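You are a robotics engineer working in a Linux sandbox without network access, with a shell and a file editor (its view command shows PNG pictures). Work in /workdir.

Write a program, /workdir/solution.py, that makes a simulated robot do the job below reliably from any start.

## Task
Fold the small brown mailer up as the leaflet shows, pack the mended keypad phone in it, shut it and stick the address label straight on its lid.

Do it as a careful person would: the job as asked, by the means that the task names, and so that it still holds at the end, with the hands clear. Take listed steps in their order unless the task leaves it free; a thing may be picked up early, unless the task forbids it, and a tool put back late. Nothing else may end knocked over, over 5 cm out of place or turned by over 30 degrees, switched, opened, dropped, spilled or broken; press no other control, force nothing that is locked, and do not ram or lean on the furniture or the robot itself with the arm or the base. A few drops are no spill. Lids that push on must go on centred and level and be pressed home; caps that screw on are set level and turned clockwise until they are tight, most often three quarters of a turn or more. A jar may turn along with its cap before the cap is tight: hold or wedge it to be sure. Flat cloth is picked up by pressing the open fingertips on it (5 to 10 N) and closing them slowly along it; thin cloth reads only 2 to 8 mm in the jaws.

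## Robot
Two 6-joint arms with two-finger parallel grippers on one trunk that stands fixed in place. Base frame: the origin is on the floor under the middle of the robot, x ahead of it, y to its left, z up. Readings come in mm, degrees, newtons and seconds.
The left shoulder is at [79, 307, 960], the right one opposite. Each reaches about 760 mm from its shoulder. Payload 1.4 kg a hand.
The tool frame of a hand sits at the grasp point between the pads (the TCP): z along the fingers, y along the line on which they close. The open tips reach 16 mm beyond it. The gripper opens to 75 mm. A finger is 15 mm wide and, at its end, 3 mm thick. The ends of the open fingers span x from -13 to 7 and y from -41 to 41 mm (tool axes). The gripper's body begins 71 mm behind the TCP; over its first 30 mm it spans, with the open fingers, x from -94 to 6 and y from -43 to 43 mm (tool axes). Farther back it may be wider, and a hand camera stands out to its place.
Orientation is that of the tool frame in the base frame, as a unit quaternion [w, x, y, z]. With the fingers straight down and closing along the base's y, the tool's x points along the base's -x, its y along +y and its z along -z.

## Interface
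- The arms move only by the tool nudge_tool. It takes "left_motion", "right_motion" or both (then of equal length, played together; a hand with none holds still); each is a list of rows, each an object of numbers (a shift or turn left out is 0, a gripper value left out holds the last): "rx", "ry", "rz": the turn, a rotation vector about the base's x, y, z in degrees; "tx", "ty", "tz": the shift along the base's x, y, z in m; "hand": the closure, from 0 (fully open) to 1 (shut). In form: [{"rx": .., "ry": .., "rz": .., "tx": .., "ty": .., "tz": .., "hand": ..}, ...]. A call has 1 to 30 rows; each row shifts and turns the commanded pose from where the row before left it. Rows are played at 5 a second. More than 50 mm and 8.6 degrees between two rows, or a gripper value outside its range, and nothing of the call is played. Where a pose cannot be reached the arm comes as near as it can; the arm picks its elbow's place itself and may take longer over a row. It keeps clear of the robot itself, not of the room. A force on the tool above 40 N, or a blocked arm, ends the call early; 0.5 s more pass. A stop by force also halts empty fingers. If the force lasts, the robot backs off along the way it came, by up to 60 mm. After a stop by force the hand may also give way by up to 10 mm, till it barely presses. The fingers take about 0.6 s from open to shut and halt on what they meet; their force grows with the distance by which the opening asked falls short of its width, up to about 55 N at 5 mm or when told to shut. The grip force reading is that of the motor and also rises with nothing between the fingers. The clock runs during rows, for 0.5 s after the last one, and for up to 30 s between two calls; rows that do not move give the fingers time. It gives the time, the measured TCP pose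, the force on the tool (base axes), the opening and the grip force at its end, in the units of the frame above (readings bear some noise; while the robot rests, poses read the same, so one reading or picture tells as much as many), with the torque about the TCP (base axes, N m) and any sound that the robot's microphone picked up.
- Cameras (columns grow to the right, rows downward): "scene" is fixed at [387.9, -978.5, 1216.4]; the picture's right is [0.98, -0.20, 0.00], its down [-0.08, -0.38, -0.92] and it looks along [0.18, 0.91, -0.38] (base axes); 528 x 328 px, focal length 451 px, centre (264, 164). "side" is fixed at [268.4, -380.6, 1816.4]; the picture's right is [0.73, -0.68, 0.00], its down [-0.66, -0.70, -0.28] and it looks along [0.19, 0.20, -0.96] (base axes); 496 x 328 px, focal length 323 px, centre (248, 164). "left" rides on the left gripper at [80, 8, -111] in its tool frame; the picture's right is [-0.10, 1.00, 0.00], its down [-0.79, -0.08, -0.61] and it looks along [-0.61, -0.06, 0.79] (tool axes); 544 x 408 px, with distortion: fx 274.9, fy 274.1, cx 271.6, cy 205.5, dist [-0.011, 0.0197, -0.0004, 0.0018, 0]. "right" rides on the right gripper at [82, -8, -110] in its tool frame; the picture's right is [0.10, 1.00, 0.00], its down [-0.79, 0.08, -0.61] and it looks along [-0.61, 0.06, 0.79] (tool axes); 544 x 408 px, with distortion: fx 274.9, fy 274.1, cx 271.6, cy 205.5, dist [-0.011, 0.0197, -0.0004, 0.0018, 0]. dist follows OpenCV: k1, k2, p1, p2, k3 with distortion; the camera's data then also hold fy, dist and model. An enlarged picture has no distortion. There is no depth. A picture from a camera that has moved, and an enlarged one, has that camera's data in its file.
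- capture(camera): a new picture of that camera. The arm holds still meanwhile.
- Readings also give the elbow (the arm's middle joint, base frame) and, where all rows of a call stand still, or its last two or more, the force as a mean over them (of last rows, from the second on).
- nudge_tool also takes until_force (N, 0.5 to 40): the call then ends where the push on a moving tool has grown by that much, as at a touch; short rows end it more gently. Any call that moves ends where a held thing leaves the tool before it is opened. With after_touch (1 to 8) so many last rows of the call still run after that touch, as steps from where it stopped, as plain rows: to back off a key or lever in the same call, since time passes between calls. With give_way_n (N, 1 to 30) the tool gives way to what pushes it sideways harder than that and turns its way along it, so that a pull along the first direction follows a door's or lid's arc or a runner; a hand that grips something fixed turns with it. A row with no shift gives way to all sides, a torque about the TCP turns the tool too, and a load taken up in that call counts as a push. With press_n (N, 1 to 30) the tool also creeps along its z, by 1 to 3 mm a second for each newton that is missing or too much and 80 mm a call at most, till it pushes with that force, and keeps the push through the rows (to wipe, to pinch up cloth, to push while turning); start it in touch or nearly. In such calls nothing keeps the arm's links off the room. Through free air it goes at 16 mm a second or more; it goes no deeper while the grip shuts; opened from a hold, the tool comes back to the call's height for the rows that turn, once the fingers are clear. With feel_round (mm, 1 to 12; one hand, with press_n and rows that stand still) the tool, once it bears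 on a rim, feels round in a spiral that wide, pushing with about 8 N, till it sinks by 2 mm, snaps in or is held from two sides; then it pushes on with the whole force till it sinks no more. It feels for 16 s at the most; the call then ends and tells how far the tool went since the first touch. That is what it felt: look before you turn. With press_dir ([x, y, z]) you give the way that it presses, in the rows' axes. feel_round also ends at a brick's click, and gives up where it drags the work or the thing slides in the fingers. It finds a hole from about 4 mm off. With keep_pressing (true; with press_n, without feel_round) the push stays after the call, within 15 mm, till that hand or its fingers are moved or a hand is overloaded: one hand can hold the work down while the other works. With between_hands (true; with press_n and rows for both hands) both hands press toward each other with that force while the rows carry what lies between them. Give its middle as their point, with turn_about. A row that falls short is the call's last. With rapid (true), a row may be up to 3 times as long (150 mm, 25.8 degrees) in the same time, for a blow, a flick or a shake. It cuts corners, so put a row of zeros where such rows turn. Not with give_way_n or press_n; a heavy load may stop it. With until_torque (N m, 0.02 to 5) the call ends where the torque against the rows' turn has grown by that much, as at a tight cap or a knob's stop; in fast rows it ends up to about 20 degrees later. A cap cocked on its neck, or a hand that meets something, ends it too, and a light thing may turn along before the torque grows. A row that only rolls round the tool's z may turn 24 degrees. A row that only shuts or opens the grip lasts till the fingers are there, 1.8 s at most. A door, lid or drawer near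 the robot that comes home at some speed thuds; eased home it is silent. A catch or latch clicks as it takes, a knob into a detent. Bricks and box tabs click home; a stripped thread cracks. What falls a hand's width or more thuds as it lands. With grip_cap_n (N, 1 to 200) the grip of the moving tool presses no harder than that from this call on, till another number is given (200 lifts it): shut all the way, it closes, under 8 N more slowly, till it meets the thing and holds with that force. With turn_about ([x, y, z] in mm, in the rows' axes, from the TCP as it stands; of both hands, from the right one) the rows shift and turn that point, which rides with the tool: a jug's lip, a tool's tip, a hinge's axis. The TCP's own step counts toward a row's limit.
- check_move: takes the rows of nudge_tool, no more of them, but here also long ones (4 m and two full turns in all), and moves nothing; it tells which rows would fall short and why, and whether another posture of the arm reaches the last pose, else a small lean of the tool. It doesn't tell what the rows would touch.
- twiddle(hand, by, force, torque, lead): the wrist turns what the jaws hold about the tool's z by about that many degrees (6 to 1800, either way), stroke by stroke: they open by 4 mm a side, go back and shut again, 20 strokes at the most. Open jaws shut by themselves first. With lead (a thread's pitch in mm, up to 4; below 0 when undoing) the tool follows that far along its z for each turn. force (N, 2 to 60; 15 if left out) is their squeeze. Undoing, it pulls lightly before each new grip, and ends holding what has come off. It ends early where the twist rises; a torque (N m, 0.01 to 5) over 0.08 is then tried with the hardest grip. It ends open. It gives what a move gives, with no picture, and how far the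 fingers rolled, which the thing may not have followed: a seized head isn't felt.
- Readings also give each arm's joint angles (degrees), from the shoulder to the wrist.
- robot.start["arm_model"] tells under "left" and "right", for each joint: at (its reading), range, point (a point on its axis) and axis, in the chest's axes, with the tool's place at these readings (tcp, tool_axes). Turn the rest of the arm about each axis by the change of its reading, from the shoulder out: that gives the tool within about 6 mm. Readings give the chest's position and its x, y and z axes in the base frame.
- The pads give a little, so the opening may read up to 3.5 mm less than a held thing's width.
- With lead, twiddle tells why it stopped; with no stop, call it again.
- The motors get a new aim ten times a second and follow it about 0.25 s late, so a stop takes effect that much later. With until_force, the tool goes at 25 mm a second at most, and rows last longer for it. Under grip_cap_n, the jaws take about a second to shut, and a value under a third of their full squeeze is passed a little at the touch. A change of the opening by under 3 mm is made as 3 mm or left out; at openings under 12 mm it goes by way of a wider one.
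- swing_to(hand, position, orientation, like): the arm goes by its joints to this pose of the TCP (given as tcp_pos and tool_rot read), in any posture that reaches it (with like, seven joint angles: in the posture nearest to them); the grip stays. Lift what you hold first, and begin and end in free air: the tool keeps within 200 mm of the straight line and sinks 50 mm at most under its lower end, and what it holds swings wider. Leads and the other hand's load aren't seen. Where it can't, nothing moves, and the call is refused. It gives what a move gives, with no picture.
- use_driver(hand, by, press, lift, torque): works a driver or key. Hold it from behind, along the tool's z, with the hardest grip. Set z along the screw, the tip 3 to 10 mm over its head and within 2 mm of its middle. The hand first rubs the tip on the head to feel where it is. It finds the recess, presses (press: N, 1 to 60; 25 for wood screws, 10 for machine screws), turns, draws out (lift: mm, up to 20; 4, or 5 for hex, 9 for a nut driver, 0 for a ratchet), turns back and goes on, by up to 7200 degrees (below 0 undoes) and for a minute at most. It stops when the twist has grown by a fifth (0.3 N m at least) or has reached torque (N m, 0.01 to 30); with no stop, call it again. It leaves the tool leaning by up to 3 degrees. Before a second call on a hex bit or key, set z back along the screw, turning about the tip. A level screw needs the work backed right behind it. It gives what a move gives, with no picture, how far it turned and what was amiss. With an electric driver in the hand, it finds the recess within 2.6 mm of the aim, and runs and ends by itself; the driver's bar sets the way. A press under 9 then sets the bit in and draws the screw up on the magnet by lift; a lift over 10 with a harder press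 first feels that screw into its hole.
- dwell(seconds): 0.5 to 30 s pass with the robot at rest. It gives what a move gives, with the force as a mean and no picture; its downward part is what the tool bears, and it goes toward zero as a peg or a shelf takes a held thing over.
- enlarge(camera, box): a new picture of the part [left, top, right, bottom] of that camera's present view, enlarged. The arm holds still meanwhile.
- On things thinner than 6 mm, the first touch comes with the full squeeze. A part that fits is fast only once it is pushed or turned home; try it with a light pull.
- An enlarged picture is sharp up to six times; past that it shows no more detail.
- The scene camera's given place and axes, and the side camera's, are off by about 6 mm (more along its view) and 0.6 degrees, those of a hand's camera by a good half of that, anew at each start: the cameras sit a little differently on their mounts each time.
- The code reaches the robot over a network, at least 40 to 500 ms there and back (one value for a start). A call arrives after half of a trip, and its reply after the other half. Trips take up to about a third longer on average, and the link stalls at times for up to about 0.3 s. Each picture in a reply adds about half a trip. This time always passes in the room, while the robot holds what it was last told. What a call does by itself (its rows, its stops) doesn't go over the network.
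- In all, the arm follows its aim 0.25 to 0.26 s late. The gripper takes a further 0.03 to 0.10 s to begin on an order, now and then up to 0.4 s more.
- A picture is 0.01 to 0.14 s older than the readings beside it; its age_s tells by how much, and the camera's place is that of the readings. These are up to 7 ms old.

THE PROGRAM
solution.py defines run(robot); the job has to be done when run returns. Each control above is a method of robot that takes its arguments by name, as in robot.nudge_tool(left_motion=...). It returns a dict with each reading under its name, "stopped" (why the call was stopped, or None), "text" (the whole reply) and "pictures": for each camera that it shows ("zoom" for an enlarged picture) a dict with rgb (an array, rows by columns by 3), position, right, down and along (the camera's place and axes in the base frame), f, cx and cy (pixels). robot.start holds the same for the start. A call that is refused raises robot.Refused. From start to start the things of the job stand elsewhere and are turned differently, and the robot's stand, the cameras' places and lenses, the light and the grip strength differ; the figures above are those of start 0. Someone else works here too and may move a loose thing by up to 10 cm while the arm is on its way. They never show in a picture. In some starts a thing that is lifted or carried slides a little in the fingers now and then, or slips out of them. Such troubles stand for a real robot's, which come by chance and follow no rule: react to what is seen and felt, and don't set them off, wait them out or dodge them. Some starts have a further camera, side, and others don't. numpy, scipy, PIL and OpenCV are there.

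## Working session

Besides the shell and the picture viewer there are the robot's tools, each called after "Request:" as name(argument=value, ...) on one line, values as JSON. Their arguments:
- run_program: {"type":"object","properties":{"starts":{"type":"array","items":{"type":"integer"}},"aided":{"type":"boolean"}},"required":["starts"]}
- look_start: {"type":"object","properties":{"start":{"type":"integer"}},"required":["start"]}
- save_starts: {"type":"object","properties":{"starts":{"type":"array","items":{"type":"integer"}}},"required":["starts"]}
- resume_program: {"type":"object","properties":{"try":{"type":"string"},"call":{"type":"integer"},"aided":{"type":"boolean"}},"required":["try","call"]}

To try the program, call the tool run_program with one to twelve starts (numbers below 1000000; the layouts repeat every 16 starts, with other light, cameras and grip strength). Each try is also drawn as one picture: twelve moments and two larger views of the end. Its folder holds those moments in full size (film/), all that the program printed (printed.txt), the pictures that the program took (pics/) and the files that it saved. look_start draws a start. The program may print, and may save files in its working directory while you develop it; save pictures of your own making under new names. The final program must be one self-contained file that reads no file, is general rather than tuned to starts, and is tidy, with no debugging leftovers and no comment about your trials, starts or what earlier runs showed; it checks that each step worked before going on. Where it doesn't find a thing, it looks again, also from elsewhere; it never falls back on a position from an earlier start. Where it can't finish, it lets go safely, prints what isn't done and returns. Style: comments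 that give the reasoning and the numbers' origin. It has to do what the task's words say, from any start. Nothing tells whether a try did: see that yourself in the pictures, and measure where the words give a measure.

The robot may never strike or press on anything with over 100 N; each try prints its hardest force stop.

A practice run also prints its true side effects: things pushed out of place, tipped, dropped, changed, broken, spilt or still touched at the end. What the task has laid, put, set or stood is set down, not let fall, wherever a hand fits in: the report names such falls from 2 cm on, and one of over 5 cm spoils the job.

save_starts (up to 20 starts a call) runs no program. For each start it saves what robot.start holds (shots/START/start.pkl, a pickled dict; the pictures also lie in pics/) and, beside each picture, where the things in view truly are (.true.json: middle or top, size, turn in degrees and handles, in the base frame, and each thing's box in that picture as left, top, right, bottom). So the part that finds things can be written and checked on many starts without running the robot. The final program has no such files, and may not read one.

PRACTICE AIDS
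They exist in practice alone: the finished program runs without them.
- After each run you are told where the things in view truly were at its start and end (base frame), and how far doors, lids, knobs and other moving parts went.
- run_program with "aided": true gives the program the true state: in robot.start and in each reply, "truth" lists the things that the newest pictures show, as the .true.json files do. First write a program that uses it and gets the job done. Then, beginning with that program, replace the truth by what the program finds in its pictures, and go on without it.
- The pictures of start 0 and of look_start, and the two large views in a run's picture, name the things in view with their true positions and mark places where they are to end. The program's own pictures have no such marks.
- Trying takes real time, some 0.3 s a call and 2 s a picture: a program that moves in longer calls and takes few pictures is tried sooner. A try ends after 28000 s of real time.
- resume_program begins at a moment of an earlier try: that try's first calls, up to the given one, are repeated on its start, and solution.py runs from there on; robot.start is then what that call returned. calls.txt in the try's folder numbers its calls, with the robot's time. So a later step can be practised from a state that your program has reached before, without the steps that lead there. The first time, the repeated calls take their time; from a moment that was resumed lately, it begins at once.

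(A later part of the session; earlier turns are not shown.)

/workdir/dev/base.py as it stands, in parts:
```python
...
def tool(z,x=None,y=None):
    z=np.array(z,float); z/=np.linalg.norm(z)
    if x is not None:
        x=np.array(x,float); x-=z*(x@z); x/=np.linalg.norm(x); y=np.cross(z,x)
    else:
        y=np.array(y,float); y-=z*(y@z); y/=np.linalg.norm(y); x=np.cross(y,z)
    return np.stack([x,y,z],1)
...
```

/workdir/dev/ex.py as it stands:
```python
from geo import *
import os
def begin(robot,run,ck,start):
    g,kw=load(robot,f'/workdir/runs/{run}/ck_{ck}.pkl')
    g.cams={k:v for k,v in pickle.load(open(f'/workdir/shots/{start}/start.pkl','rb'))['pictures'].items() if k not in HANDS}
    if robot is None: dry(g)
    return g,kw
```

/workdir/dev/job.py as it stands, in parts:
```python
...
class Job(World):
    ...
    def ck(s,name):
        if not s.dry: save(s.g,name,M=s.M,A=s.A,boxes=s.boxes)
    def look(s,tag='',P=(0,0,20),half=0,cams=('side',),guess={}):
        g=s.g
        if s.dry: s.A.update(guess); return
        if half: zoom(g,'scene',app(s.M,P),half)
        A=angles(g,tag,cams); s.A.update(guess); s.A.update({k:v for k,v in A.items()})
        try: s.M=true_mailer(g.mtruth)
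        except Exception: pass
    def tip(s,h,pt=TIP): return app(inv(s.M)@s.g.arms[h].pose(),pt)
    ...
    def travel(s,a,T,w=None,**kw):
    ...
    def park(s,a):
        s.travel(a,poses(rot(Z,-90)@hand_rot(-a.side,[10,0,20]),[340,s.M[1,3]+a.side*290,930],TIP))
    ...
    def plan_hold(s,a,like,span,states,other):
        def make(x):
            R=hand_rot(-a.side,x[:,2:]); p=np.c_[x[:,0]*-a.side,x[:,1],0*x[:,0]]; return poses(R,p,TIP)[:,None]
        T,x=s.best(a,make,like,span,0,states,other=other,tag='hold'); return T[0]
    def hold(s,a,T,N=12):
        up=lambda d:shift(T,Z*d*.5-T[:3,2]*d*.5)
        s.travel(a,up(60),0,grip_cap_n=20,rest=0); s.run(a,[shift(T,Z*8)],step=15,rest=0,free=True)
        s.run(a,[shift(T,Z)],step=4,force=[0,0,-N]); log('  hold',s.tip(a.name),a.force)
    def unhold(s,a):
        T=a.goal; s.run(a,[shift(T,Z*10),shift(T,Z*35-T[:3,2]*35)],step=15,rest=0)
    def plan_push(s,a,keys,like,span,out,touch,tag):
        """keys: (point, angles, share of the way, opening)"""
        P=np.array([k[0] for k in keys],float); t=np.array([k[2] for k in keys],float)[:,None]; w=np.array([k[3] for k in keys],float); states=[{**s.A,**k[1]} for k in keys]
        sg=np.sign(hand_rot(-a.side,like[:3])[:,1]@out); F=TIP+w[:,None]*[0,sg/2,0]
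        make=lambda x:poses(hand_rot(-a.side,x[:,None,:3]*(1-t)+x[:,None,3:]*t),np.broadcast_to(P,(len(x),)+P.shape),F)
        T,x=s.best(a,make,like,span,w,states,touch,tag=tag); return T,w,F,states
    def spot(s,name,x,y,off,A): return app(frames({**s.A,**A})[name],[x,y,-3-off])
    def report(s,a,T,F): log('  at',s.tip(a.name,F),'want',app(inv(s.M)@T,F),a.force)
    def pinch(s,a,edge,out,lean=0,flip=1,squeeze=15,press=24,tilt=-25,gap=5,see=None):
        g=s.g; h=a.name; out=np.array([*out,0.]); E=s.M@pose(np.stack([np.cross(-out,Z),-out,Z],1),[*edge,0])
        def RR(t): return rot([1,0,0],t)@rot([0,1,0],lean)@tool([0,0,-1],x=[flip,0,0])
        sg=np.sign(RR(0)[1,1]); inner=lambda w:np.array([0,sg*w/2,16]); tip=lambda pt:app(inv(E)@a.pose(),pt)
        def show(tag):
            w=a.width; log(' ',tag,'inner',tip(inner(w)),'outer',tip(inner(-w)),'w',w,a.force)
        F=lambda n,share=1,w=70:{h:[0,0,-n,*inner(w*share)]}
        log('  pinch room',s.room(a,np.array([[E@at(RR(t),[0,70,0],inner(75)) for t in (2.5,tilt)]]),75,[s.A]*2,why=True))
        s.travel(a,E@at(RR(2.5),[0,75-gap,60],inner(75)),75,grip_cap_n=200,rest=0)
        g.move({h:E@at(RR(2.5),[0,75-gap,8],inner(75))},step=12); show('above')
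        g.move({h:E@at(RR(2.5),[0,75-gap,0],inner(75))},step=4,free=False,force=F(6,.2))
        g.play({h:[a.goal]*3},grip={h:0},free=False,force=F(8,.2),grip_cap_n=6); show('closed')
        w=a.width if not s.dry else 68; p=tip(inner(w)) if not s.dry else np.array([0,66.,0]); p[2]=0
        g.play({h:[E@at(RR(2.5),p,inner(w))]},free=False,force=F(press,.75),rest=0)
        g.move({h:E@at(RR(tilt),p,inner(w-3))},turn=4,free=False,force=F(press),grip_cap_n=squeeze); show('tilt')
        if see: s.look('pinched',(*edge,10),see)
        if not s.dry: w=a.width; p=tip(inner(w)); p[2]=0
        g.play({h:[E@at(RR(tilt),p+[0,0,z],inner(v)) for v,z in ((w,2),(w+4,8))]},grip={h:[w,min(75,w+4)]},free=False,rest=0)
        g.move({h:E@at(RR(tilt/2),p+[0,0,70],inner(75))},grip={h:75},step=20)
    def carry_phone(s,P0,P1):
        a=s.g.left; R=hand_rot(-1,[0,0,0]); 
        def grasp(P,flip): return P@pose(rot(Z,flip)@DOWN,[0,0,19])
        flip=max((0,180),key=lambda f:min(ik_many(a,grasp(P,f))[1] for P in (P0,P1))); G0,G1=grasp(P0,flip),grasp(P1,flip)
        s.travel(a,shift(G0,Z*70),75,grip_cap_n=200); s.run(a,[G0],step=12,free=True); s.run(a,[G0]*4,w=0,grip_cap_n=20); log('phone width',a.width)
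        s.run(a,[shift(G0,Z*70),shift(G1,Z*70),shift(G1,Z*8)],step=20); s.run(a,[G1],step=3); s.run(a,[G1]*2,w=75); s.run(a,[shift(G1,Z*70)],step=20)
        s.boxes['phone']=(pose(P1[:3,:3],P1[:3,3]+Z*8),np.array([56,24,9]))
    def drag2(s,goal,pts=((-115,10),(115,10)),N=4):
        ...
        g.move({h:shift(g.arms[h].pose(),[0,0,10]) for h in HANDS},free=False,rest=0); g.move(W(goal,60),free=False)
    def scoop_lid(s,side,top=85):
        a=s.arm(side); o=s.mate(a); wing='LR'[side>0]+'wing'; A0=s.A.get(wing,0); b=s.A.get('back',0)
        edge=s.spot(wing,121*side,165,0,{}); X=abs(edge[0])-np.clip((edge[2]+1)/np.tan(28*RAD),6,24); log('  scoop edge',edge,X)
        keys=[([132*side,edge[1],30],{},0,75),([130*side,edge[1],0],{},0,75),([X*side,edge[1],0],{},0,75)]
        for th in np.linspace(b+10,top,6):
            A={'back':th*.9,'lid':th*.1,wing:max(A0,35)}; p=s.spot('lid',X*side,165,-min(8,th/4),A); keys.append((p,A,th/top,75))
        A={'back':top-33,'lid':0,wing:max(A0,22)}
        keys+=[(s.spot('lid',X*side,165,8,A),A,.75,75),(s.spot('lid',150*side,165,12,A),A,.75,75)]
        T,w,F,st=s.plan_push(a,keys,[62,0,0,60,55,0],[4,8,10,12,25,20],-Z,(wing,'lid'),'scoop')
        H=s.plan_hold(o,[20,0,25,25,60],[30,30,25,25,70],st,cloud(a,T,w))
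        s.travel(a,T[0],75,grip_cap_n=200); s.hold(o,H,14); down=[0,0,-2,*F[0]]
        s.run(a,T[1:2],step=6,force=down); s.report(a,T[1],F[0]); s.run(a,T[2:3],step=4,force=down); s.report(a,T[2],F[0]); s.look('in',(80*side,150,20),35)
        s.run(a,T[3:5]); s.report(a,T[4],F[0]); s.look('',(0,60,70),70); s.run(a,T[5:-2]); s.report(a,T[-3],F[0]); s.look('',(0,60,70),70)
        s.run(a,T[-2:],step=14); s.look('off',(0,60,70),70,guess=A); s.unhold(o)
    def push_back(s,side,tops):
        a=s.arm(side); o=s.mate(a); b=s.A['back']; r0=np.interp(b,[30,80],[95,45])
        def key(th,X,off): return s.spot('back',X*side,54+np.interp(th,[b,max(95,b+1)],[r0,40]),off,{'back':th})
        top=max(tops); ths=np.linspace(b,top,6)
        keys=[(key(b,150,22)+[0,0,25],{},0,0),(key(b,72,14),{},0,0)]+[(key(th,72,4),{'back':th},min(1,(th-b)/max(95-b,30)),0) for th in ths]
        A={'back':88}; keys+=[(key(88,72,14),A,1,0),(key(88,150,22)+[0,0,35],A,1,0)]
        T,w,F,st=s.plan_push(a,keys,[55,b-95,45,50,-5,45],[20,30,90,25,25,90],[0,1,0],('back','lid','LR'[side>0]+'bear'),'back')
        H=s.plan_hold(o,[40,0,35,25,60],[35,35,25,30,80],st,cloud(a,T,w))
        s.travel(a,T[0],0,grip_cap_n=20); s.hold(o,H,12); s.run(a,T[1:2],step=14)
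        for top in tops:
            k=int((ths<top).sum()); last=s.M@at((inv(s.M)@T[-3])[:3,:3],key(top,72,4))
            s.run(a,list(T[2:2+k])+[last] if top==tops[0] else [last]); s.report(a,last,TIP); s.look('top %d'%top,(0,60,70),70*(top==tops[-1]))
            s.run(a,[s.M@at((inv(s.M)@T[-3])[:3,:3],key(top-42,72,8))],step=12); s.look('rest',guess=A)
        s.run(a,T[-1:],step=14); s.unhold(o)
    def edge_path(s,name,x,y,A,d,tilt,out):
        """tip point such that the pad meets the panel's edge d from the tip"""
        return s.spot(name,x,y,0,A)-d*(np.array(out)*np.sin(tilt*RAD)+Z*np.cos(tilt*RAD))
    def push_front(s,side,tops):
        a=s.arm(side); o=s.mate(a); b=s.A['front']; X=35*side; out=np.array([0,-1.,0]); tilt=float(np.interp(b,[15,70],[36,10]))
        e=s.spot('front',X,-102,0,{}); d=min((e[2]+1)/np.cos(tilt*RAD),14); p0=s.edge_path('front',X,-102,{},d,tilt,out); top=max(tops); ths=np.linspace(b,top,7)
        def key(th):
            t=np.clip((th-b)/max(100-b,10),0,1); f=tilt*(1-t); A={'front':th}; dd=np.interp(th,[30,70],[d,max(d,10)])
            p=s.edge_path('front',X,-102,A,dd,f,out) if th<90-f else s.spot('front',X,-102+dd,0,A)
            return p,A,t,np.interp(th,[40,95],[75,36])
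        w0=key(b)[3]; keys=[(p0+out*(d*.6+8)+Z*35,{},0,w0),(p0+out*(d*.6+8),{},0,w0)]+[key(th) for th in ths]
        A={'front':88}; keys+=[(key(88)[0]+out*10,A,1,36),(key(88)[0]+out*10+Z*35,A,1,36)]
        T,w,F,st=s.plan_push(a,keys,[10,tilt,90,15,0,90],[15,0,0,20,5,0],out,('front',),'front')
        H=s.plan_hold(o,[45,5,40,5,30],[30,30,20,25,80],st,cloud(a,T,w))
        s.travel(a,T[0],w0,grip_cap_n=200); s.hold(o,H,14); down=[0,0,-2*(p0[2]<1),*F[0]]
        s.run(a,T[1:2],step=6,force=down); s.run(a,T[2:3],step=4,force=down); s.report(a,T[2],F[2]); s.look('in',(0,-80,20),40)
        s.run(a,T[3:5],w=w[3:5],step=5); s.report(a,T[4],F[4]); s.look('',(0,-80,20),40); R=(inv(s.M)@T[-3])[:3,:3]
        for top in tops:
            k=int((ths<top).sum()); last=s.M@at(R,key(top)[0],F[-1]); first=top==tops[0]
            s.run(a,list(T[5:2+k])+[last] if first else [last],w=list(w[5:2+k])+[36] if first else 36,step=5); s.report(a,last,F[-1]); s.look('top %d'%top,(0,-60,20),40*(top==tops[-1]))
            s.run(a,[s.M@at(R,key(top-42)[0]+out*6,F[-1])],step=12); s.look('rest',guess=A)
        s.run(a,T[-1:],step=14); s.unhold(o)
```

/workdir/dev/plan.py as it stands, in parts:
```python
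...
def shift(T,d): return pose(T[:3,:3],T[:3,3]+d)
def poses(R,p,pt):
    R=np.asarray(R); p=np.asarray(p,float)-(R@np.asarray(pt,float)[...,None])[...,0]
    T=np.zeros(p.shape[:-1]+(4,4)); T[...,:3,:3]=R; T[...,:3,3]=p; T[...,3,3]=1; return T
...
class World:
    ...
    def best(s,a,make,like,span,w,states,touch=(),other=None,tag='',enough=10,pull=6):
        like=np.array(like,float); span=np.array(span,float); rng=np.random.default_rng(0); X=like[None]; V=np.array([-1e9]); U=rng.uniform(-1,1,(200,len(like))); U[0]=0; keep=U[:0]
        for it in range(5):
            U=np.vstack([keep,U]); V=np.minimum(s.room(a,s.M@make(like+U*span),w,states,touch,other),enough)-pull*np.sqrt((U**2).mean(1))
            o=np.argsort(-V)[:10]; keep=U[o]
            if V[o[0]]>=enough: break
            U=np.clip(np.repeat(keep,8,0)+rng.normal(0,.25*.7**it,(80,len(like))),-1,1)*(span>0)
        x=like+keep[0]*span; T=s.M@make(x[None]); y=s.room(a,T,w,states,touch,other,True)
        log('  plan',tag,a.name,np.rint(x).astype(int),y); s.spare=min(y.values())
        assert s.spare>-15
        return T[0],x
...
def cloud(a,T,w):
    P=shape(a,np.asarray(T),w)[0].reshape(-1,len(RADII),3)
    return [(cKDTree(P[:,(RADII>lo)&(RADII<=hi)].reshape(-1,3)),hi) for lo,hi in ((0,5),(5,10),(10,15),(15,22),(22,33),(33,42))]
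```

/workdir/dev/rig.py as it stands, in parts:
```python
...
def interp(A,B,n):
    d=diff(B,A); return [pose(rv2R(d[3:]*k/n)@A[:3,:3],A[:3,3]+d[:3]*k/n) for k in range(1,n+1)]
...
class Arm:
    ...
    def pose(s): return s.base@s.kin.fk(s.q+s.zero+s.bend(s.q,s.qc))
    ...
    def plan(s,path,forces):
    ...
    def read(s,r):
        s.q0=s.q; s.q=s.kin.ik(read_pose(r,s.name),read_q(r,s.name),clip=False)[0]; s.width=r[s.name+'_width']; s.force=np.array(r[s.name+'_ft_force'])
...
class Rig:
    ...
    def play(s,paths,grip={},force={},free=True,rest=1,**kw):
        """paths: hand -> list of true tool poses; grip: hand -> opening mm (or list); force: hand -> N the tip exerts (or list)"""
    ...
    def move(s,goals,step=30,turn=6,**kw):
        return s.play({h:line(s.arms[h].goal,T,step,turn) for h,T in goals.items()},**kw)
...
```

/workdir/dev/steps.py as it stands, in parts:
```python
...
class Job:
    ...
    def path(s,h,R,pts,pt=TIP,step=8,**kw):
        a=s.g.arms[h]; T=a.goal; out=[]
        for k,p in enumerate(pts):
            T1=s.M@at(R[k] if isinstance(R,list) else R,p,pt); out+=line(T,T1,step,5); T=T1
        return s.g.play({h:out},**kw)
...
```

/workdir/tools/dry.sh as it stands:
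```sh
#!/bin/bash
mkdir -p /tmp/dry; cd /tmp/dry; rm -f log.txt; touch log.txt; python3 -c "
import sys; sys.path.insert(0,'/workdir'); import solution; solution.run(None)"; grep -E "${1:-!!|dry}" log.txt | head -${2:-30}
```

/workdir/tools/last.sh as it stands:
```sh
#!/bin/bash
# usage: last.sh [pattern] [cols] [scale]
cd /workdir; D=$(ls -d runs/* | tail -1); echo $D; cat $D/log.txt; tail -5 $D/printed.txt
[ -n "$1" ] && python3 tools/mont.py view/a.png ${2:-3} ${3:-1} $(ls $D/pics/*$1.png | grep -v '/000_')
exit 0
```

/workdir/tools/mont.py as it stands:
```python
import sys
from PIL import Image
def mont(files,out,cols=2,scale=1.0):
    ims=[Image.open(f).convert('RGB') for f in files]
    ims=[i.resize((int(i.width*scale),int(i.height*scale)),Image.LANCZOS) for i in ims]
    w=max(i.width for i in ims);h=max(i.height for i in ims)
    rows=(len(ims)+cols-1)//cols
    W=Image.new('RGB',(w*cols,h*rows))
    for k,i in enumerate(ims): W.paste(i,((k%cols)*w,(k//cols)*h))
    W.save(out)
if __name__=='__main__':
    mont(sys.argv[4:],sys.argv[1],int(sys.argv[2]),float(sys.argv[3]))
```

View /workdir/view/a.png

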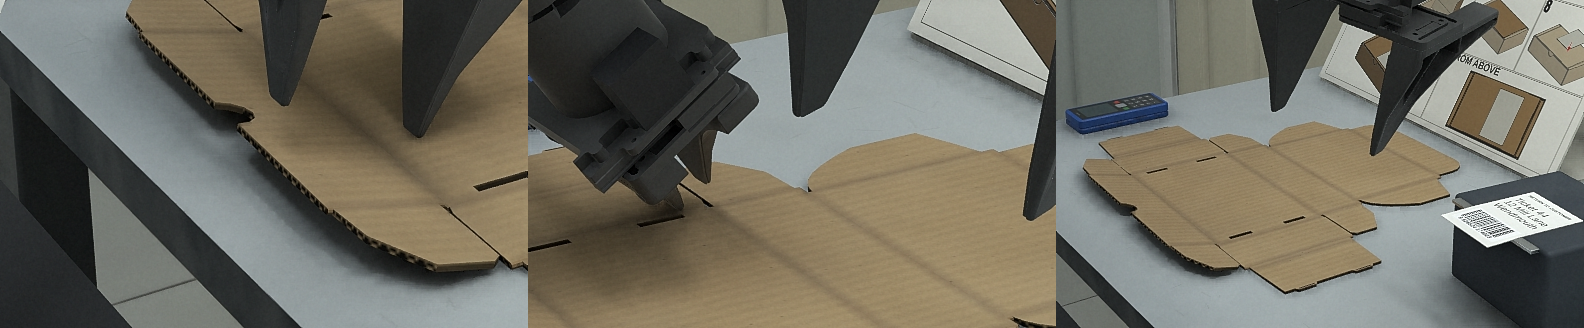

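```bash
cd /workdir && python3 - <<'E'
s=open('dev/job.py').read()
a=s.index("    def pinch("); b=s.index("    def carry_phone")
s=s[:a]+'''    def pinch(s,a,edge,out,squeeze=20,press=24,tilt=-26,see=None):
        g=s.g; h=a.name; out=np.array([*out,0.]); E0=pose(np.stack([np.cross(-out,Z),-out,Z],1),[*edge,0]); E=s.M@E0
        flip=np.sign(E0[:3,0]@[a.side*-1,-1,0]); inner=lambda w:np.array([0,-flip*w/2,16]); tip=lambda pt:app(inv(E)@a.pose(),pt)
        def rots(t,lean): return Rot.from_euler('XY',np.stack(np.broadcast_arrays(t,lean),-1).reshape(-1,2),degrees=True).as_matrix()@tool([0,0,-1],x=[flip,0,0])
        make=lambda x:E0@poses(rots(np.array([2.5,tilt,tilt/2]),x).reshape(len(x),3,3,3),np.broadcast_to([[0,70,0],[0,66,0],[0,66,50.]],(len(x),3,3)),inner(75))
        lean=s.best(a,make,[0],[30],75,[s.A]*3,tag='pinch',pull=8)[1][0]; RR=lambda t:rots(t,lean)[0]
        def show(tag):
            w=a.width; log(' ',tag,'inner',tip(inner(w)),'outer',tip(inner(-w)),'w',w,a.force)
        F=lambda n,share=1,w=70:{h:[0,0,-n,*inner(w*share)]}
        s.travel(a,E@at(RR(2.5),[0,70,60],inner(75)),75,grip_cap_n=200,rest=0)
        g.move({h:E@at(RR(2.5),[0,70,8],inner(75))},step=12)
        g.move({h:E@at(RR(2.5),[0,70,0],inner(75))},step=4,free=False,force=F(6,.2))
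        g.play({h:[a.goal]*3},grip={h:0},free=False,force=F(8,.2),grip_cap_n=6); show('closed')
        w=a.width if not s.dry else 68; p=tip(inner(w)) if not s.dry else np.array([0,66.,0]); p[2]=0
        g.play({h:[E@at(RR(2.5),p,inner(w))]},free=False,force=F(press,.75),rest=0)
        g.move({h:E@at(RR(tilt),p,inner(w-3))},turn=4,free=False,force=F(press),grip_cap_n=squeeze); show('tilt')
        if see: s.look('pinched',(*edge,10),see)
        if not s.dry: w=a.width; p=tip(inner(w)); p[2]=0
        g.play({h:[E@at(RR(tilt),p+[0,0,z],inner(v)) for v,z in ((w,2),(w+4,8))]},grip={h:[w,min(75,w+4)]},free=False,rest=0)
        g.move({h:E@at(RR(tilt/2),p+[0,0,50],inner(75))},grip={h:75},step=20)
'''+s[b:]
a=s.index("    def scoop_lid("); b=s.index("    def edge_path")
s=s[:a]+'''    def raise_back(s,tops):
        a=s.g.left; o=s.g.right; top=max(tops); b=s.A.get('back',0); first=max(b,24); ths=np.linspace(first,top,8)
        def key(th,X=-70,off=3,load=1):
            r=np.interp(th,[45,100],[95,44]); A={'back':th,'lid':load*max(0,r-48)/r*np.interp(th,[0,25,120],[0,24,42]),'Lwing':np.interp(th,[25,70],[22,0])}
            return s.spot('lid' if r>48 else 'back',X,54+r,off,A),A,min(1,(th-first)/(95-first)),0
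        p=key(first)[0]; keys=[(p+[-75,0,0],{'back':60},0,0),(p,{'back':60},0,0)]+[key(th) for th in ths]
        keys+=[key(88,off=14),(key(88,-150,22)[0]+[0,0,35],*key(88)[1:])]
        T,w,F,st=s.plan_push(a,keys,[68,-15,0,55,0,0],[14,20,25,15,20,30],[0,1,0],('back','lid','Lbear'),'back')
        other=cloud(a,T,w); H=s.plan_hold(o,[30,0,35,25,60],[30,30,25,30,80],st[2:],other)
        s.travel(a,T[0],0,grip_cap_n=20)
        if b<24:
            f=s.A['front']; S=s.plan_hold(o,[35,-89,10,10,40],[0,0,20,20,60],[{}],other)
            s.travel(o,shift(S,Z*(35*np.sin(f*RAD)+25)),0,grip_cap_n=20); s.run(o,[shift(S,Z*2)],step=6,force=[0,0,-4]); s.look('seesaw',(0,60,50),80)
            s.run(a,T[1:2],step=14); s.run(o,[shift(S,Z*(35*np.sin(f*RAD)+25))],step=5); s.look('propped',(0,60,50),80)
            s.A['back']=first
        else: s.run(a,T[1:2],step=14)
        s.hold(o,H,14); s.look('held',(0,60,50),80); R=(inv(s.M)@T[-3])[:3,:3]
        s.run(a,T[2:5]); s.report(a,T[4],TIP); s.look('',(0,60,70),80)
        for top in tops:
            k=int((ths<top).sum()); last=s.M@at(R,key(top)[0])
            s.run(a,list(T[5:2+k])+[last] if top==tops[0] else [last]); s.report(a,last,TIP); s.look('top %d'%top,(0,60,70),80*(top==tops[-1]))
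            s.run(a,[s.M@at(R,s.spot('back',-70,98,8,{'back':top-45}))],step=12); s.look('rest',guess={'back':88,'lid':0,'Lwing':0})
        s.run(a,T[-1:],step=14); s.unhold(o)
'''+s[b:]
s=s.replace("""s.look('rest',guess=A)
        s.run(a,T[-1:],step=14); s.unhold(o)
""","""s.look('rest',guess=A)
        s.run(a,T[-1:],step=14); s.unhold(o)
""")
s=s.replace("""        A={'front':88}; keys+=[(key(88)[0]+out*10,A,1,36),(key(88)[0]+out*10+Z*35,A,1,36)]""","""        rest=top-np.interp(top,[30,130],[22,40]); p,A,t,wr=key(rest); keys+=[(p+out*12,A,t,wr),(p+out*12+Z*35,A,t,wr)]""")
a=s.index("        s.run(a,T[3:5],w=w[3:5],step=5)")
s=s[:a]+'''        R=(inv(s.M)@T[-3])[:3,:3]
        for top in tops:
            k=int((ths<top).sum()); last=s.M@at(R,key(top)[0],F[-3]); first=top==tops[0]
            s.run(a,list(T[3:2+k])+[last] if first else [last],w=list(w[3:2+k])+[w[-3]] if first else w[-3],step=5); s.report(a,last,F[-3]); s.look('top %d'%top,(0,-60,20),40*(top==tops[-1]))
            s.run(a,T[-2:-1] if top==tops[-1] else [s.M@at(R,key(top-42)[0]+out*8,F[-3])],step=12,w=w[-2] if top==tops[-1] else None); s.look('rest',guess=A)
        s.run(a,T[-1:],step=14); s.unhold(o)
'''
open('dev/job.py','w').write(s)
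s=open('dev/plan.py').read()
s=s.replace("assert s.spare>-15","assert s.spare>-15 and y.get('reach',0)>-6,y")
open('dev/plan.py','w').write(s)
E
cat > solution.py <<'E'
import sys; sys.path.insert(0,'/workdir/dev')
from job import *
def run(robot):
    g,kw=begin(robot,'022_start10','canon',10); j=Job(g,**kw)
    j.pinch(g.left,(-194,0),(-1,0)); j.park(g.left); j.look('lp',guess={'Lin':9})
    j.pinch(g.right,(194,0),(1,0)); j.look('rp',guess={'Rin':9})
    j.pinch(g.right,(35,-102),(0,-1)); j.look('fp',guess={'front':9}); j.ck('fp'); assert j.A['front']>5
    j.push_front(1,[60]); j.ck('f30'); assert j.A['front']>20
    j.raise_back([110,120,128]); j.ck('back'); assert j.A['back']>60
    j.push_front(1,[110,120,128]); j.ck('front')
E
tools/dry.sh 'plan|!!|room'
```

```text
  plan pinch left [0] {'table': 21, 'reach': 33, 'phone': 45}
  plan pinch right [0] {'feeder': 14, 'reach': 21, 'table': 21}
  plan pinch right [6] {'reach': 10, 'table': 21, 'Rin': 73}
  plan front right [10 36 90 15  0 90] {'table': 16, 'trunk': 33, 'Rfear': 44}
  plan hold left [45  5 40  5 30] {'table': 16, 'Lfear': 21, 'other': 36}
  plan back left [64  5 -5 57  5  1] {'Lwing': -10, 'reach': -4, 'tuck': 22}
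  plan hold right [ 42 -23  19  43  86] {'front': 10, 'table': 13, 'tuck': 13}
  !! travel left {'reach': -4, 'phone': 38, 'table': 40}
  plan hold right [ 35 -89  10  10  40] {'table': 25, 'trunk': 29, 'other': 89}
  plan front right [ 9 28 90 20  4 90] {'tuck': 10, 'front': 16, 'Rfear': 18}
  plan hold left [68  9 43  9 93] {'front': 9, 'phone': 9, 'Lfear': 10}
```

Request:
resume_program(try="022_start10", call=60, aided=true)

```text
start 10: the program crashed; ended at 159 s after 43 calls; force stops 0; side effects: none; picture: runs/023_start10/film.png
truly, at the start (base frame, mm): small brown mailer middle [401.0, 29.0, 741.0], turned -82.0 degrees; mended keypad phone middle [525.0, 246.0, 748.0], turned -43.0 degrees; small brown mailer inside top [405.0, 29.0, 743.0], turned -82.0 degrees; address label middle [524.0, -251.0, 815.0], turned -97.0 degrees; small brown mailer left inner wall middle [376.0, 199.0, 741.0], turned to 0.0 degrees (shut 90.0, open 0.0); small brown mailer left wall top middle [380.0, 172.0, 741.0], turned to 0.0 degrees (shut 90.0, open 0.0); label feeder middle [562.0, -256.0, 777.0], turned -97.0 degrees; small brown mailer left front ear middle [309.0, 130.0, 741.0], turned to -0.0 degrees (shut 90.0, open 0.0); small brown mailer left outer wall middle [384.0, 145.0, 741.0], turned to 0.0 degrees (shut 90.0, open 0.0); small brown mailer right inner wall middle [425.0, -141.0, 741.0], turned to 0.0 degrees (shut 90.0, open 0.0); small brown mailer right front ear middle [341.0, -94.0, 741.0], turned to -0.0 degrees (shut 90.0, open 0.0); small brown mailer right wall top middle [421.0, -115.0, 741.0], turned to 0.0 degrees (shut 90.0, open 0.0); small brown mailer left back ear middle [461.0, 151.0, 741.0], turned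 to 0.0 degrees (shut 90.0, open 0.0)
truly, at the end (base frame, mm): small brown mailer middle [407.0, 20.0, 742.0], turned -90.0 degrees; mended keypad phone middle [448.0, 310.0, 748.0], turned 0.0 degrees; small brown mailer inside top [411.0, 20.0, 743.0], turned -90.0 degrees; address label middle [524.0, -251.0, 815.0], turned -97.0 degrees; small brown mailer left outer wall middle [407.0, 138.0, 742.0], turned to 0.1 degrees (shut 90.0, open 0.0); small brown mailer front wall middle [330.0, 20.0, 746.0], turned to 10.4 degrees (shut 90.0, open 0.0); small brown mailer left wall top middle [407.0, 165.0, 742.0], turned to 0.5 degrees (shut 90.0, open 0.0); small brown mailer left back ear middle [484.0, 134.0, 742.0], turned to 0.1 degrees (shut 90.0, open 0.0); small brown mailer left front ear middle [331.0, 134.0, 746.0], turned to 0.1 degrees (shut 90.0, open 0.0); small brown mailer right front ear middle [331.0, -93.0, 746.0], turned to 0.1 degrees (shut 90.0, open 0.0); small brown mailer left inner wall middle [407.0, 192.0, 743.0], turned to 2.3 degrees (shut 90.0, open 0.0); small brown mailer back wall middle [486.0, 20.0, 742.0], turned to 0.0 degrees (shut 90.0, open 0.0); small brown mailer right outer wall middle [407.0, -97.0, 742.0], turned to 0.2 degrees (shut 90.0, open 0.0); small brown mailer right wall top middle [407.0, -125.0, 742.0], turned to 0.4 degrees (shut 90.0, open 0.0); small brown mailer left lid wing middle [563.0, 119.0, 742.0], turned to 0.0 degrees (shut 90.0, open 0.0); small brown mailer right inner wall middle [407.0, -151.0, 743.0], turned to 3.6 degrees (shut 90.0, open 0.0)
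truly, parts that move: small brown mailer left inner wall turns from 90 (shut) to 0 (open) degrees: 0 at the start, -0.1 to 2.3 on the way, 2.3 at the end; small brown mailer left wall top turns from 90 (shut) to 0 (open) degrees: 0 at the start, 0 to 0.5 on the way, 0.5 at the end; small brown mailer left front ear turns from 90 (shut) to 0 (open) degrees: -0 at the start, -0 to 0.1 on the way, 0.1 at the end; small brown mailer left outer wall turns from 90 (shut) to 0 (open) degrees: 0 at the start, -0.1 to 0.1 on the way, 0.1 at the end; small brown mailer right inner wall turns from 90 (shut) to 0 (open) degrees: 0 at the start, -0.1 to 3.6 on the way, 3.6 at the end; small brown mailer right front ear turns from 90 (shut) to 0 (open) degrees: -0 at the start, -0 to 0.1 on the way, 0.1 at the end; small brown mailer right wall top turns from 90 (shut) to 0 (open) degrees: 0 at the start, 0 to 0.4 on the way, 0.4 at the end; small brown mailer left back ear turns from 90 (shut) to 0 (open) degrees: 0 at the start, 0 to 0.1 on the way, 0.1 at the end
Traceback (most recent call last):
  File "solution.py", line 8, in run
    j.push_front(1,[60]); j.ck('f30'); assert j.A['front']>20
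                                              ^^^^^^^^^^^^^^^
AssertionError
```

```bash
cd /workdir && tools/last.sh zoom 4 0.75
```

```text
runs/023_start10
  plan pinch left [0] {'table': 21, 'reach': 33, 'phone': 45}
  closed inner [ 1.8 63.6 -0.7] outer [ 1.6 -1.1 -3.5] w 64.8 [-4.8  0.9  9.1]
  tilt inner [-0.2 53.1 -2. ] outer [ 0.2 23.7 12.3] w 32.7 [-3.   2.4 22.4]
   [lp #70] ([409.0, 23.0, 742.0], -90.0, 0) Lin=2 | seen 11
  plan pinch right [0] {'feeder': 12, 'table': 21, 'reach': 21}
  closed inner [-0.9 64.3 -0.2] outer [-1.1 -2.7 -2.7] w 67.0 [-5.5 -1.7  8.2]
  tilt inner [ 1.7 49.1 -0.7] outer [ 1.7 48.6 -0.5] w 0.5 [-0.9  3.7 19.6]
   [rp #79] ([409.0, 20.0, 742.0], -90.0, 0) Lin=2 Rin=3 | seen 11
  plan pinch right [5] {'reach': 10, 'table': 21, 'Rin': 68}
  closed inner [ 0.7 60.9 -0.7] outer [ 0.7 -2.  -3. ] w 62.9 [-2.  -0.4 12. ]
  tilt inner [ 0.5 46.6 -2.2] outer [ 0.6 13.2 14.7] w 37.4 [-4.6 -1.8 23.2]
   [fp #88] ([407.0, 20.0, 742.0], -90.0, 0) Lin=2 Rin=3 front=6 | seen 12
== checkpoint fp call 88 t 139.0
  plan front right [10 36 90 15  0 90] {'table': 16, 'trunk': 32, 'Rfear': 44}
  plan hold left [45  5 40  5 30] {'table': 16, 'Lfear': 21, 'other': 35}
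  hold [-49.9   6.2   0.7] [-3.3  3.9 17.5]
  at [  41.4 -112.7   -1.5] want [ 35.  -99.7  -1. ] [-10.9  -5.6  11.7]
   [in #96] ([407.0, 20.0, 741.0], -90.0, 0) Lin=2 front=6 | seen 12
  at [ 32.  -74.   34.2] want [ 35.  -77.1  31.2] [-3.3 -3.8  0.2]
   [top 60 #99] ([407.0, 20.0, 741.0], -90.0, 0) Lin=2 Rin=3 front=10 | seen 12
   [rest #101] ([407.0, 20.0, 741.0], -90.0, 0) Lin=2 front=10 | seen 12
== checkpoint f30 call 103 t 158.9
  File "solution.py", line 8, in run
    j.push_front(1,[60]); j.ck('f30'); assert j.A['front']>20
                                              ^^^^^^^^^^^^^^^
AssertionError
```

View /workdir/view/a.png

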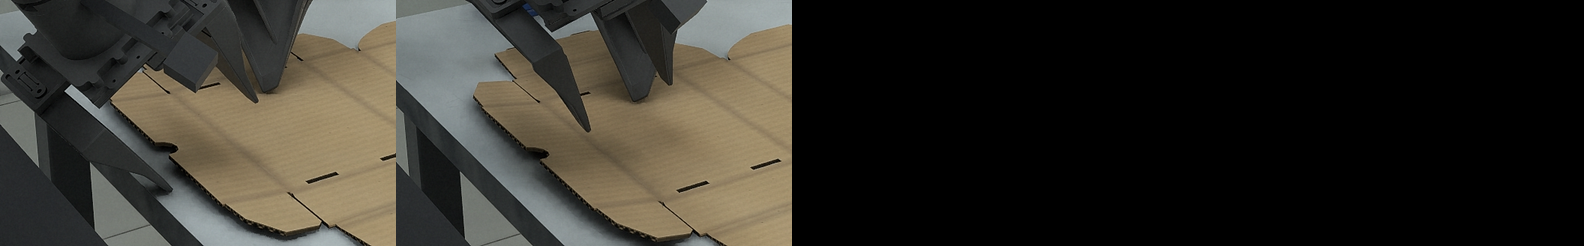

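```bash
cd /workdir && python3 - <<'E'
s=open('dev/job.py').read()
a=s.index("    def pinch("); b=s.index("    def carry_phone")
s=s[:a]+'''    def pinch(s,a,edge,out,r,b,squeeze=22,press=22,tilt=29,slide=10,inward=4,see=0,n=7):
        g=s.g; h=a.name; out=np.array([*out,0.]); E0=pose(np.stack([np.cross(-out,Z),-out,Z],1),[*edge,0]); E=s.M@E0
        flip=np.sign(E0[:3,0]@[a.side*-1,-1,0]); inner=lambda w:np.array([0,-flip*w/2,16]); tip=lambda pt:app(inv(E)@a.pose(),pt)
        def rots(t,lean): return Rot.from_euler('XY',np.stack(np.broadcast_arrays(-t,lean),-1).reshape(-1,2),degrees=True).as_matrix()@tool([0,0,-1],x=[flip,0,0])
        e0=r*(1-np.cos(b*RAD)); y0=e0+71
        make=lambda x:E0@poses(rots(np.array([-2.5,tilt,tilt/2]),x).reshape(len(x),3,3,3),np.broadcast_to([[0,y0,0],[0,y0-12,0],[0,y0-12,50.]],(len(x),3,3)),inner(np.array(75)))
        lean=s.best(a,make,[0],[30],75,[s.A]*3,touch=('front','Lin','Rin','Ltop','Rtop'),tag='pinch',pull=8)[1][0]; RR=lambda t:rots(t,lean)[0]
        def show(tag):
            w=a.width; log(' ',tag,'inner',tip(inner(w)),'outer',tip(inner(-w)),'w',w,a.force,g.last[h+'_grip_force'])
        F=lambda n,share=1,f=0:[*(E[:3,1]*f-Z*n),*inner(68*share)]
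        s.travel(a,E@at(RR(-2.5),[0,y0,50],inner(75)),75,grip_cap_n=200,rest=0)
        g.move({h:E@at(RR(-2.5),[0,y0,8],inner(75))},step=12)
        g.move({h:E@at(RR(-2.5),[0,y0,0],inner(75))},step=4,free=False,force={h:F(6,.3)})
        g.play({h:[a.goal]*3},grip={h:0},free=False,force={h:F(8,.4)},grip_cap_n=6); show('closed')
        w0=a.width if not s.dry else 68; y=tip(inner(-w0))[1] if not s.dry else e0; d=r*np.sin(b*RAD)+1.5
        path=[]; ws=[]; c=y+r*np.cos(b*RAD); yi0=y+w0
        for k in range(n+1):
            t=-2.5+(tilt+2.5)*k/n; yi=yi0-slide*k/n; th=np.radians(np.arange(b,100)); ey,ez=c-r*np.cos(th),r*np.sin(th)-1.5
            j=np.argmin(np.abs((ey-yi)*np.sin(t*RAD)+ez*np.cos(t*RAD)-d)); w=(yi-ey[j])*np.cos(t*RAD)+ez[j]*np.sin(t*RAD)
            path.append(E@at(RR(t),[0,yi,0],inner(w))); ws.append(w-3)
        g.play({h:[path[0]]+path},grip={h:ws[:1]+ws},free=False,force={h:[F(press,.8)]+[F(press,1,inward)]*len(path)},grip_cap_n=squeeze); log('  aim',int(th[j]/RAD),np.round(ws)); show('tilt')
        s.look('pinched',(*edge,10),see)
        p=np.array([0,yi,0.]); w=ws[-1]
        if not s.dry: w=a.width; p=tip(inner(w)); p[2]=0
        g.play({h:[E@at(RR(t),p+[0,0,z],inner(v)) for v,z,t in ((w,2,tilt),(75,8,tilt))]},grip={h:[w,75]},free=False,rest=0)
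        g.move({h:E@at(RR(tilt/2),p+[0,0,50],inner(75))},grip={h:75},step=20)
'''+s[b:]
open('dev/job.py','w').write(s)
E
cat > solution.py <<'E'
import sys; sys.path.insert(0,'/workdir/dev')
from job import *
def run(robot):
    g,kw=begin(robot,'022_start10','canon',10); j=Job(g,**kw)
    for a,edge,out,r,names in ((g.left,(-194,0),(-1,0),48,('Lin','Ltop')),(g.right,(194,0),(1,0),48,('Rin','Rtop')),(g.right,(35,-102),(0,-1),48,('front',))):
        for k in range(3):
            b=sum(j.A.get(n,0) for n in names)
            if b>=22: break
            j.pinch(a,edge,out,r,b); j.look('rest',guess={names[0]:b+12})
        if a is g.left: j.park(a)
    j.ck('pinched')
E
tools/dry.sh 'plan|!!|room|aim'
```

```text
  plan pinch left [0] {'table': 20, 'reach': 30, 'phone': 46}
  aim 38 [65. 63. 62. 60. 58. 56. 54. 52.]
  plan pinch left [0] {'table': 20, 'reach': 30, 'phone': 47}
  aim 51 [65. 62. 60. 58. 56. 54. 52. 50.]
  plan pinch right [0] {'feeder': 14, 'reach': 17, 'table': 20}
  aim 38 [65. 63. 62. 60. 58. 56. 54. 52.]
  plan pinch right [0] {'feeder': 14, 'reach': 17, 'table': 20}
  aim 51 [65. 62. 60. 58. 56. 54. 52. 50.]
  plan pinch right [8] {'reach': 9, 'table': 20, 'Rin': 84}
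  aim 38 [65. 63. 62. 60. 58. 56. 54. 52.]
  plan pinch right [9] {'reach': 10, 'table': 20, 'Rfear': 45}
  aim 51 [65. 62. 60. 58. 56. 54. 52. 50.]
```

Request:
resume_program(try="022_start10", call=60, aided=true)

```text
start 10: the program ran to its end; ended at 205 s after 82 calls; force stops 0; side effects: none; picture: runs/024_start10/film.png
truly, at the start (base frame, mm): small brown mailer middle [401.0, 29.0, 741.0], turned -82.0 degrees; mended keypad phone middle [525.0, 246.0, 748.0], turned -43.0 degrees; small brown mailer inside top [405.0, 29.0, 743.0], turned -82.0 degrees; address label middle [524.0, -251.0, 815.0], turned -97.0 degrees; small brown mailer left inner wall middle [376.0, 199.0, 741.0], turned to 0.0 degrees (shut 90.0, open 0.0); small brown mailer left wall top middle [380.0, 172.0, 741.0], turned to 0.0 degrees (shut 90.0, open 0.0); label feeder middle [562.0, -256.0, 777.0], turned -97.0 degrees; small brown mailer left front ear middle [309.0, 130.0, 741.0], turned to -0.0 degrees (shut 90.0, open 0.0); small brown mailer left outer wall middle [384.0, 145.0, 741.0], turned to 0.0 degrees (shut 90.0, open 0.0); small brown mailer right inner wall middle [425.0, -141.0, 741.0], turned to 0.0 degrees (shut 90.0, open 0.0); small brown mailer right front ear middle [341.0, -94.0, 741.0], turned to -0.0 degrees (shut 90.0, open 0.0); small brown mailer right wall top middle [421.0, -115.0, 741.0], turned to 0.0 degrees (shut 90.0, open 0.0); small brown mailer left back ear middle [461.0, 151.0, 741.0], turned to 0.0 degrees (shut 90.0, open 0.0)
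truly, at the end (base frame, mm): small brown mailer middle [413.0, 26.0, 742.0], turned -91.0 degrees; mended keypad phone middle [448.0, 310.0, 748.0], turned 0.0 degrees; small brown mailer inside top [417.0, 25.0, 743.0], turned -91.0 degrees; address label middle [524.0, -251.0, 815.0], turned -97.0 degrees; small brown mailer front wall middle [337.0, 27.0, 751.0], turned to 22.3 degrees (shut 90.0, open 0.0); small brown mailer right front ear middle [335.0, -86.0, 750.0], turned to 0.0 degrees (shut 90.0, open 0.0); small brown mailer right outer wall middle [410.0, -92.0, 742.0], turned to 0.1 degrees (shut 90.0, open 0.0); small brown mailer right wall top middle [410.0, -119.0, 742.0], turned to 0.6 degrees (shut 90.0, open 0.0); small brown mailer right inner wall middle [409.0, -144.0, 751.0], turned to 23.9 degrees (shut 90.0, open 0.0); small brown mailer left front ear middle [341.0, 140.0, 750.0], turned to 0.1 degrees (shut 90.0, open 0.0); small brown mailer back wall middle [491.0, 24.0, 742.0], turned to -0.0 degrees (shut 90.0, open 0.0); small brown mailer right back ear middle [487.0, -89.0, 742.0], turned to 0.1 degrees (shut 90.0, open 0.0); small brown mailer left outer wall middle [416.0, 143.0, 742.0], turned to 0.3 degrees (shut 90.0, open 0.0); small brown mailer left wall top middle [416.0, 170.0, 742.0], turned to 0.5 degrees (shut 90.0, open 0.0); small brown mailer left back ear middle [492.0, 137.0, 742.0], turned to 0.3 degrees (shut 90.0, open 0.0); small brown mailer left inner wall middle [417.0, 196.0, 750.0], turned to 20.3 degrees (shut 90.0, open 0.0)
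truly, parts that move: small brown mailer left inner wall turns from 90 (shut) to 0 (open) degrees: 0 at the start, 0 to 48 on the way, 20.3 at the end; small brown mailer left wall top turns from 90 (shut) to 0 (open) degrees: 0 at the start, 0 to 12.2 on the way, 0.5 at the end; small brown mailer left front ear turns from 90 (shut) to 0 (open) degrees: -0 at the start, -0 to 0.1 on the way, 0.1 at the end; small brown mailer left outer wall turns from 90 (shut) to 0 (open) degrees: 0 at the start, -0.1 to 0.4 on the way, 0.3 at the end; small brown mailer right inner wall turns from 90 (shut) to 0 (open) degrees: 0 at the start, -0.1 to 54 on the way, 23.9 at the end; small brown mailer right front ear turns from 90 (shut) to 0 (open) degrees: -0 at the start, -0 to -0 on the way, 0 at the end; small brown mailer right wall top turns from 90 (shut) to 0 (open) degrees: 0 at the start, 0 to 10.8 on the way, 0.6 at the end; small brown mailer left back ear turns from 90 (shut) to 0 (open) degrees: 0 at the start, 0 to 0.3 on the way, 0.3 at the end
```

```bash
cd /workdir && tools/last.sh | grep -v plan
```

```text
runs/024_start10
  closed inner [ 3.5 66.1 -0.9] outer [ 3.6 -1.8 -3.6] w 67.9 [-4.6  1.6 10.2] 5.3
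  aim 38 [65. 63. 62. 60. 58. 56. 54. 52.]
  tilt inner [ 2.8 59.9 -2. ] outer [ 2.9 12.  23.4] w 54.3 [-4.   6.6 23. ] 8.3
   [pinched #66] ([408.0, 25.0, 742.0], -90.0, 0) Lin=25 Ltop=12 | seen 12
   [rest #69] ([408.0, 24.0, 742.0], -90.0, 0) Lin=6 | seen 12
  closed inner [-1.  67.1 -0.4] outer [-0.8  0.1 -3.1] w 67.1 [ 5.3 -1.2  5.7] 4.1
  aim 44 [64. 62. 60. 58. 56. 54. 53. 51.]
  tilt inner [-1.1 61.6 -2.1] outer [-0.7 14.8 22.3] w 52.8 [-2.2  4.7 22.5] 8.1
   [pinched #75] ([409.0, 23.0, 742.0], -90.0, 0) Lin=37 Ltop=8 | seen 12
   [rest #78] ([409.0, 22.0, 742.0], -90.0, 0) Lin=13 | seen 12
  closed inner [-0.2 66.  -1. ] outer [-0.   1.  -3.8] w 65.0 [-1.9 -0.2 10.4] 5.7
  aim 51 [62. 60. 58. 56. 54. 52. 50. 48.]
  tilt inner [-0.8 59.7 -2. ] outer [-0.5 15.6 20.9] w 49.7 [-3.7  5.5 23.2] 6.5
   [pinched #84] ([409.0, 21.0, 742.0], -90.0, 0) Lin=48 Ltop=4 | seen 12
   [rest #87] ([408.0, 20.0, 742.0], -90.0, 0) Lin=20 | seen 12
  closed inner [-0.4 66.8 -0.3] outer [-0.3 -1.2 -2.9] w 68.0 [ 0.7  0.1 11.9] 4.6
  aim 38 [65. 63. 62. 60. 58. 56. 54. 52.]
  tilt inner [-0.1 59.7 -1.1] outer [-0.2 12.2 24.8] w 54.1 [-3.6 -6.2 23.2] 5.0
   [pinched #94] ([408.0, 20.0, 742.0], -90.0, 0) Lin=20 Rin=28 Rtop=10 | seen 11
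   [rest #97] ([408.0, 21.0, 742.0], -90.0, 0) Lin=20 Rin=8 | seen 11
  closed inner [ 0.4 67.2 -0.4] outer [ 0.3 -0.6 -2.8] w 67.8 [-1.6 -1.2  7.3] 4.5
  aim 47 [65. 63. 61. 59. 57. 55. 53. 51.]
  tilt inner [ 0.7 61.  -1.6] outer [ 0.4 14.4 23. ] w 52.7 [-3.6 -6.9 23.5] 7.0
   [pinched #103] ([409.0, 22.0, 742.0], -90.0, 0) Lin=20 Rin=39 Rtop=8 | seen 11
   [rest #106] ([408.0, 23.0, 742.0], -90.0, 0) Lin=20 Rin=14 | seen 11
  closed inner [-0.7 69.6 -0.3] outer [-0.9 -0.5 -2.8] w 70.2 [-5.6 -1.6  7.8] 3.7
  aim 55 [67. 65. 62. 60. 58. 55. 53. 51.]
  tilt inner [-0.4 63.6 -1.6] outer [-0.7 17.3 23.4] w 52.7 [-4.2 -5.8 22.3] 6.2
   [pinched #112] ([409.0, 23.0, 742.0], -90.0, 0) Lin=20 Rin=54 Rtop=4 | seen 11
   [rest #115] ([409.0, 26.0, 742.0], -90.0, 0) Lin=20 Rin=24 | seen 11
  closed inner [ 2.9 61.3  0.1] outer [ 2.9 -1.4 -2.3] w 62.7 [-0.8  0.3 10.9] 6.4
  aim 35 [60. 58. 56. 55. 53. 51. 50. 48.]
  tilt inner [ 2.  58.6 -1.8] outer [ 1.7 15.9 20. ] w 47.9 [-8.1 -2.5 22.3] 0.0
   [pinched #121] ([409.0, 26.0, 741.0], -90.0, 0) Lin=20 Rin=24 front=7 | seen 12
   [rest #124] ([410.0, 26.0, 742.0], -90.0, 0) Lin=20 Rin=23 front=7 | seen 12
  closed inner [ 0.5 61.7  0. ] outer [ 0.7 -0.7 -2.5] w 62.5 [-3.2 -3.4  9.4] 3.8
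  aim 42 [59. 57. 56. 54. 52. 50. 49. 47.]
  tilt inner [ 1.2 55.6 -1.8] outer [ 1.3 12.5 20.7] w 48.6 [-9.8 -2.6 22.9] 8.0
   [pinched #130] ([410.0, 26.0, 741.0], -91.0, 0) Lin=20 Rin=23 front=40 | seen 12
   [rest #133] ([410.0, 26.0, 742.0], -91.0, 0) Lin=20 Rin=23 front=16 | seen 12
  closed inner [ 2.4 63.   0.2] outer [ 3.1  1.2 -2.4] w 61.9 [-6.  -4.   9.5] 3.3
  aim 52 [58. 56. 54. 52. 50. 49. 47. 45.]
  tilt inner [ 2.3 57.2 -1.9] outer [ 2.6 15.4 19.3] w 46.9 [-8.8 -2.5 21.9] 6.6
   [pinched #139] ([412.0, 26.0, 741.0], -91.0, 0) Lin=20 Rin=23 front=49 | seen 12
   [rest #142] ([413.0, 26.0, 742.0], -91.0, 0) Lin=20 Rin=23 front=22 | seen 12
== checkpoint pinched call 142 t 205.1
```

```bash
cd /workdir && python3 - <<'E'
s=open('dev/job.py').read()
s=s.replace("d=min((e[2]+1)/np.cos(tilt*RAD),14)","d=min((e[2]-2)/np.cos(tilt*RAD),12)")
s=s.replace("down=[0,0,-2*(p0[2]<1),*F[0]]\n        s.run(a,T[1:2],step=6,force=down); s.run(a,T[2:3],step=4,force=down)","\n        s.run(a,T[1:2],step=8); s.run(a,T[2:3],step=4)")
open('dev/job.py','w').write(s)
E
cat > solution.py <<'E'
import sys; sys.path.insert(0,'/workdir/dev')
from job import *
def run(robot):
    g,kw=begin(robot,'024_start10','pinched',10); j=Job(g,**kw)
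    j.drag2(pose(rot(Z,-88),[385,20,743])); j.look('dragged'); j.ck('d')
    j.raise_back([110,120,130]); j.ck('back'); assert j.A['back']>50
    j.park(g.left)
    j.push_front(1,[110,120,130]); j.ck('front')
E
tools/dry.sh 'plan|!!|room|aim'
```

```text
  plan back left [ 72 -11  -7  61  -5 -13] {'Lwing': -8, 'reach': -8, 'table': 4}Traceback (most recent call last):
  File "<string>", line 2, in <module>
    import sys; sys.path.insert(0,'/workdir'); import solution; solution.run(None)
                                                                ~~~~~~~~~~~~^^^^^^
  File "/workdir/solution.py", line 6, in run
    j.raise_back([110,120,130]); j.ck('back'); assert j.A['back']>50
    ~~~~~~~~~~~~^^^^^^^^^^^^^^^
  File "/workdir/dev/job.py", line 117, in raise_back
    T,w,F,st=s.plan_push(a,keys,[68,-15,0,55,0,0],[14,20,25,15,20,30],[0,1,0],('back','lid','Lbear'),'back')
             ~~~~~~~~~~~^^^^^^^^^^^^^^^^^^^^^^^^^^^^^^^^^^^^^^^^^^^^^^^^^^^^^^^^^^^^^^^^^^^^^^^^^^^^^^^^^^^^
  File "/workdir/dev/job.py", line 61, in plan_push
    T,x=s.best(a,make,like,span,w,states,touch,tag=tag); return T,w,F,states
        ~~~~~~^^^^^^^^^^^^^^^^^^^^^^^^^^^^^^^^^^^^^^^^^
  File "/workdir/dev/plan.py", line 77, in best
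    assert s.spare>-15 and y.get('reach',0)>-6,y
           ^^^^^^^^^^^^^^^^^^^^^^^^^^^^^^^^^^^
AssertionError: {'Lwing': -8, 'reach': -8, 'table': 4}
```

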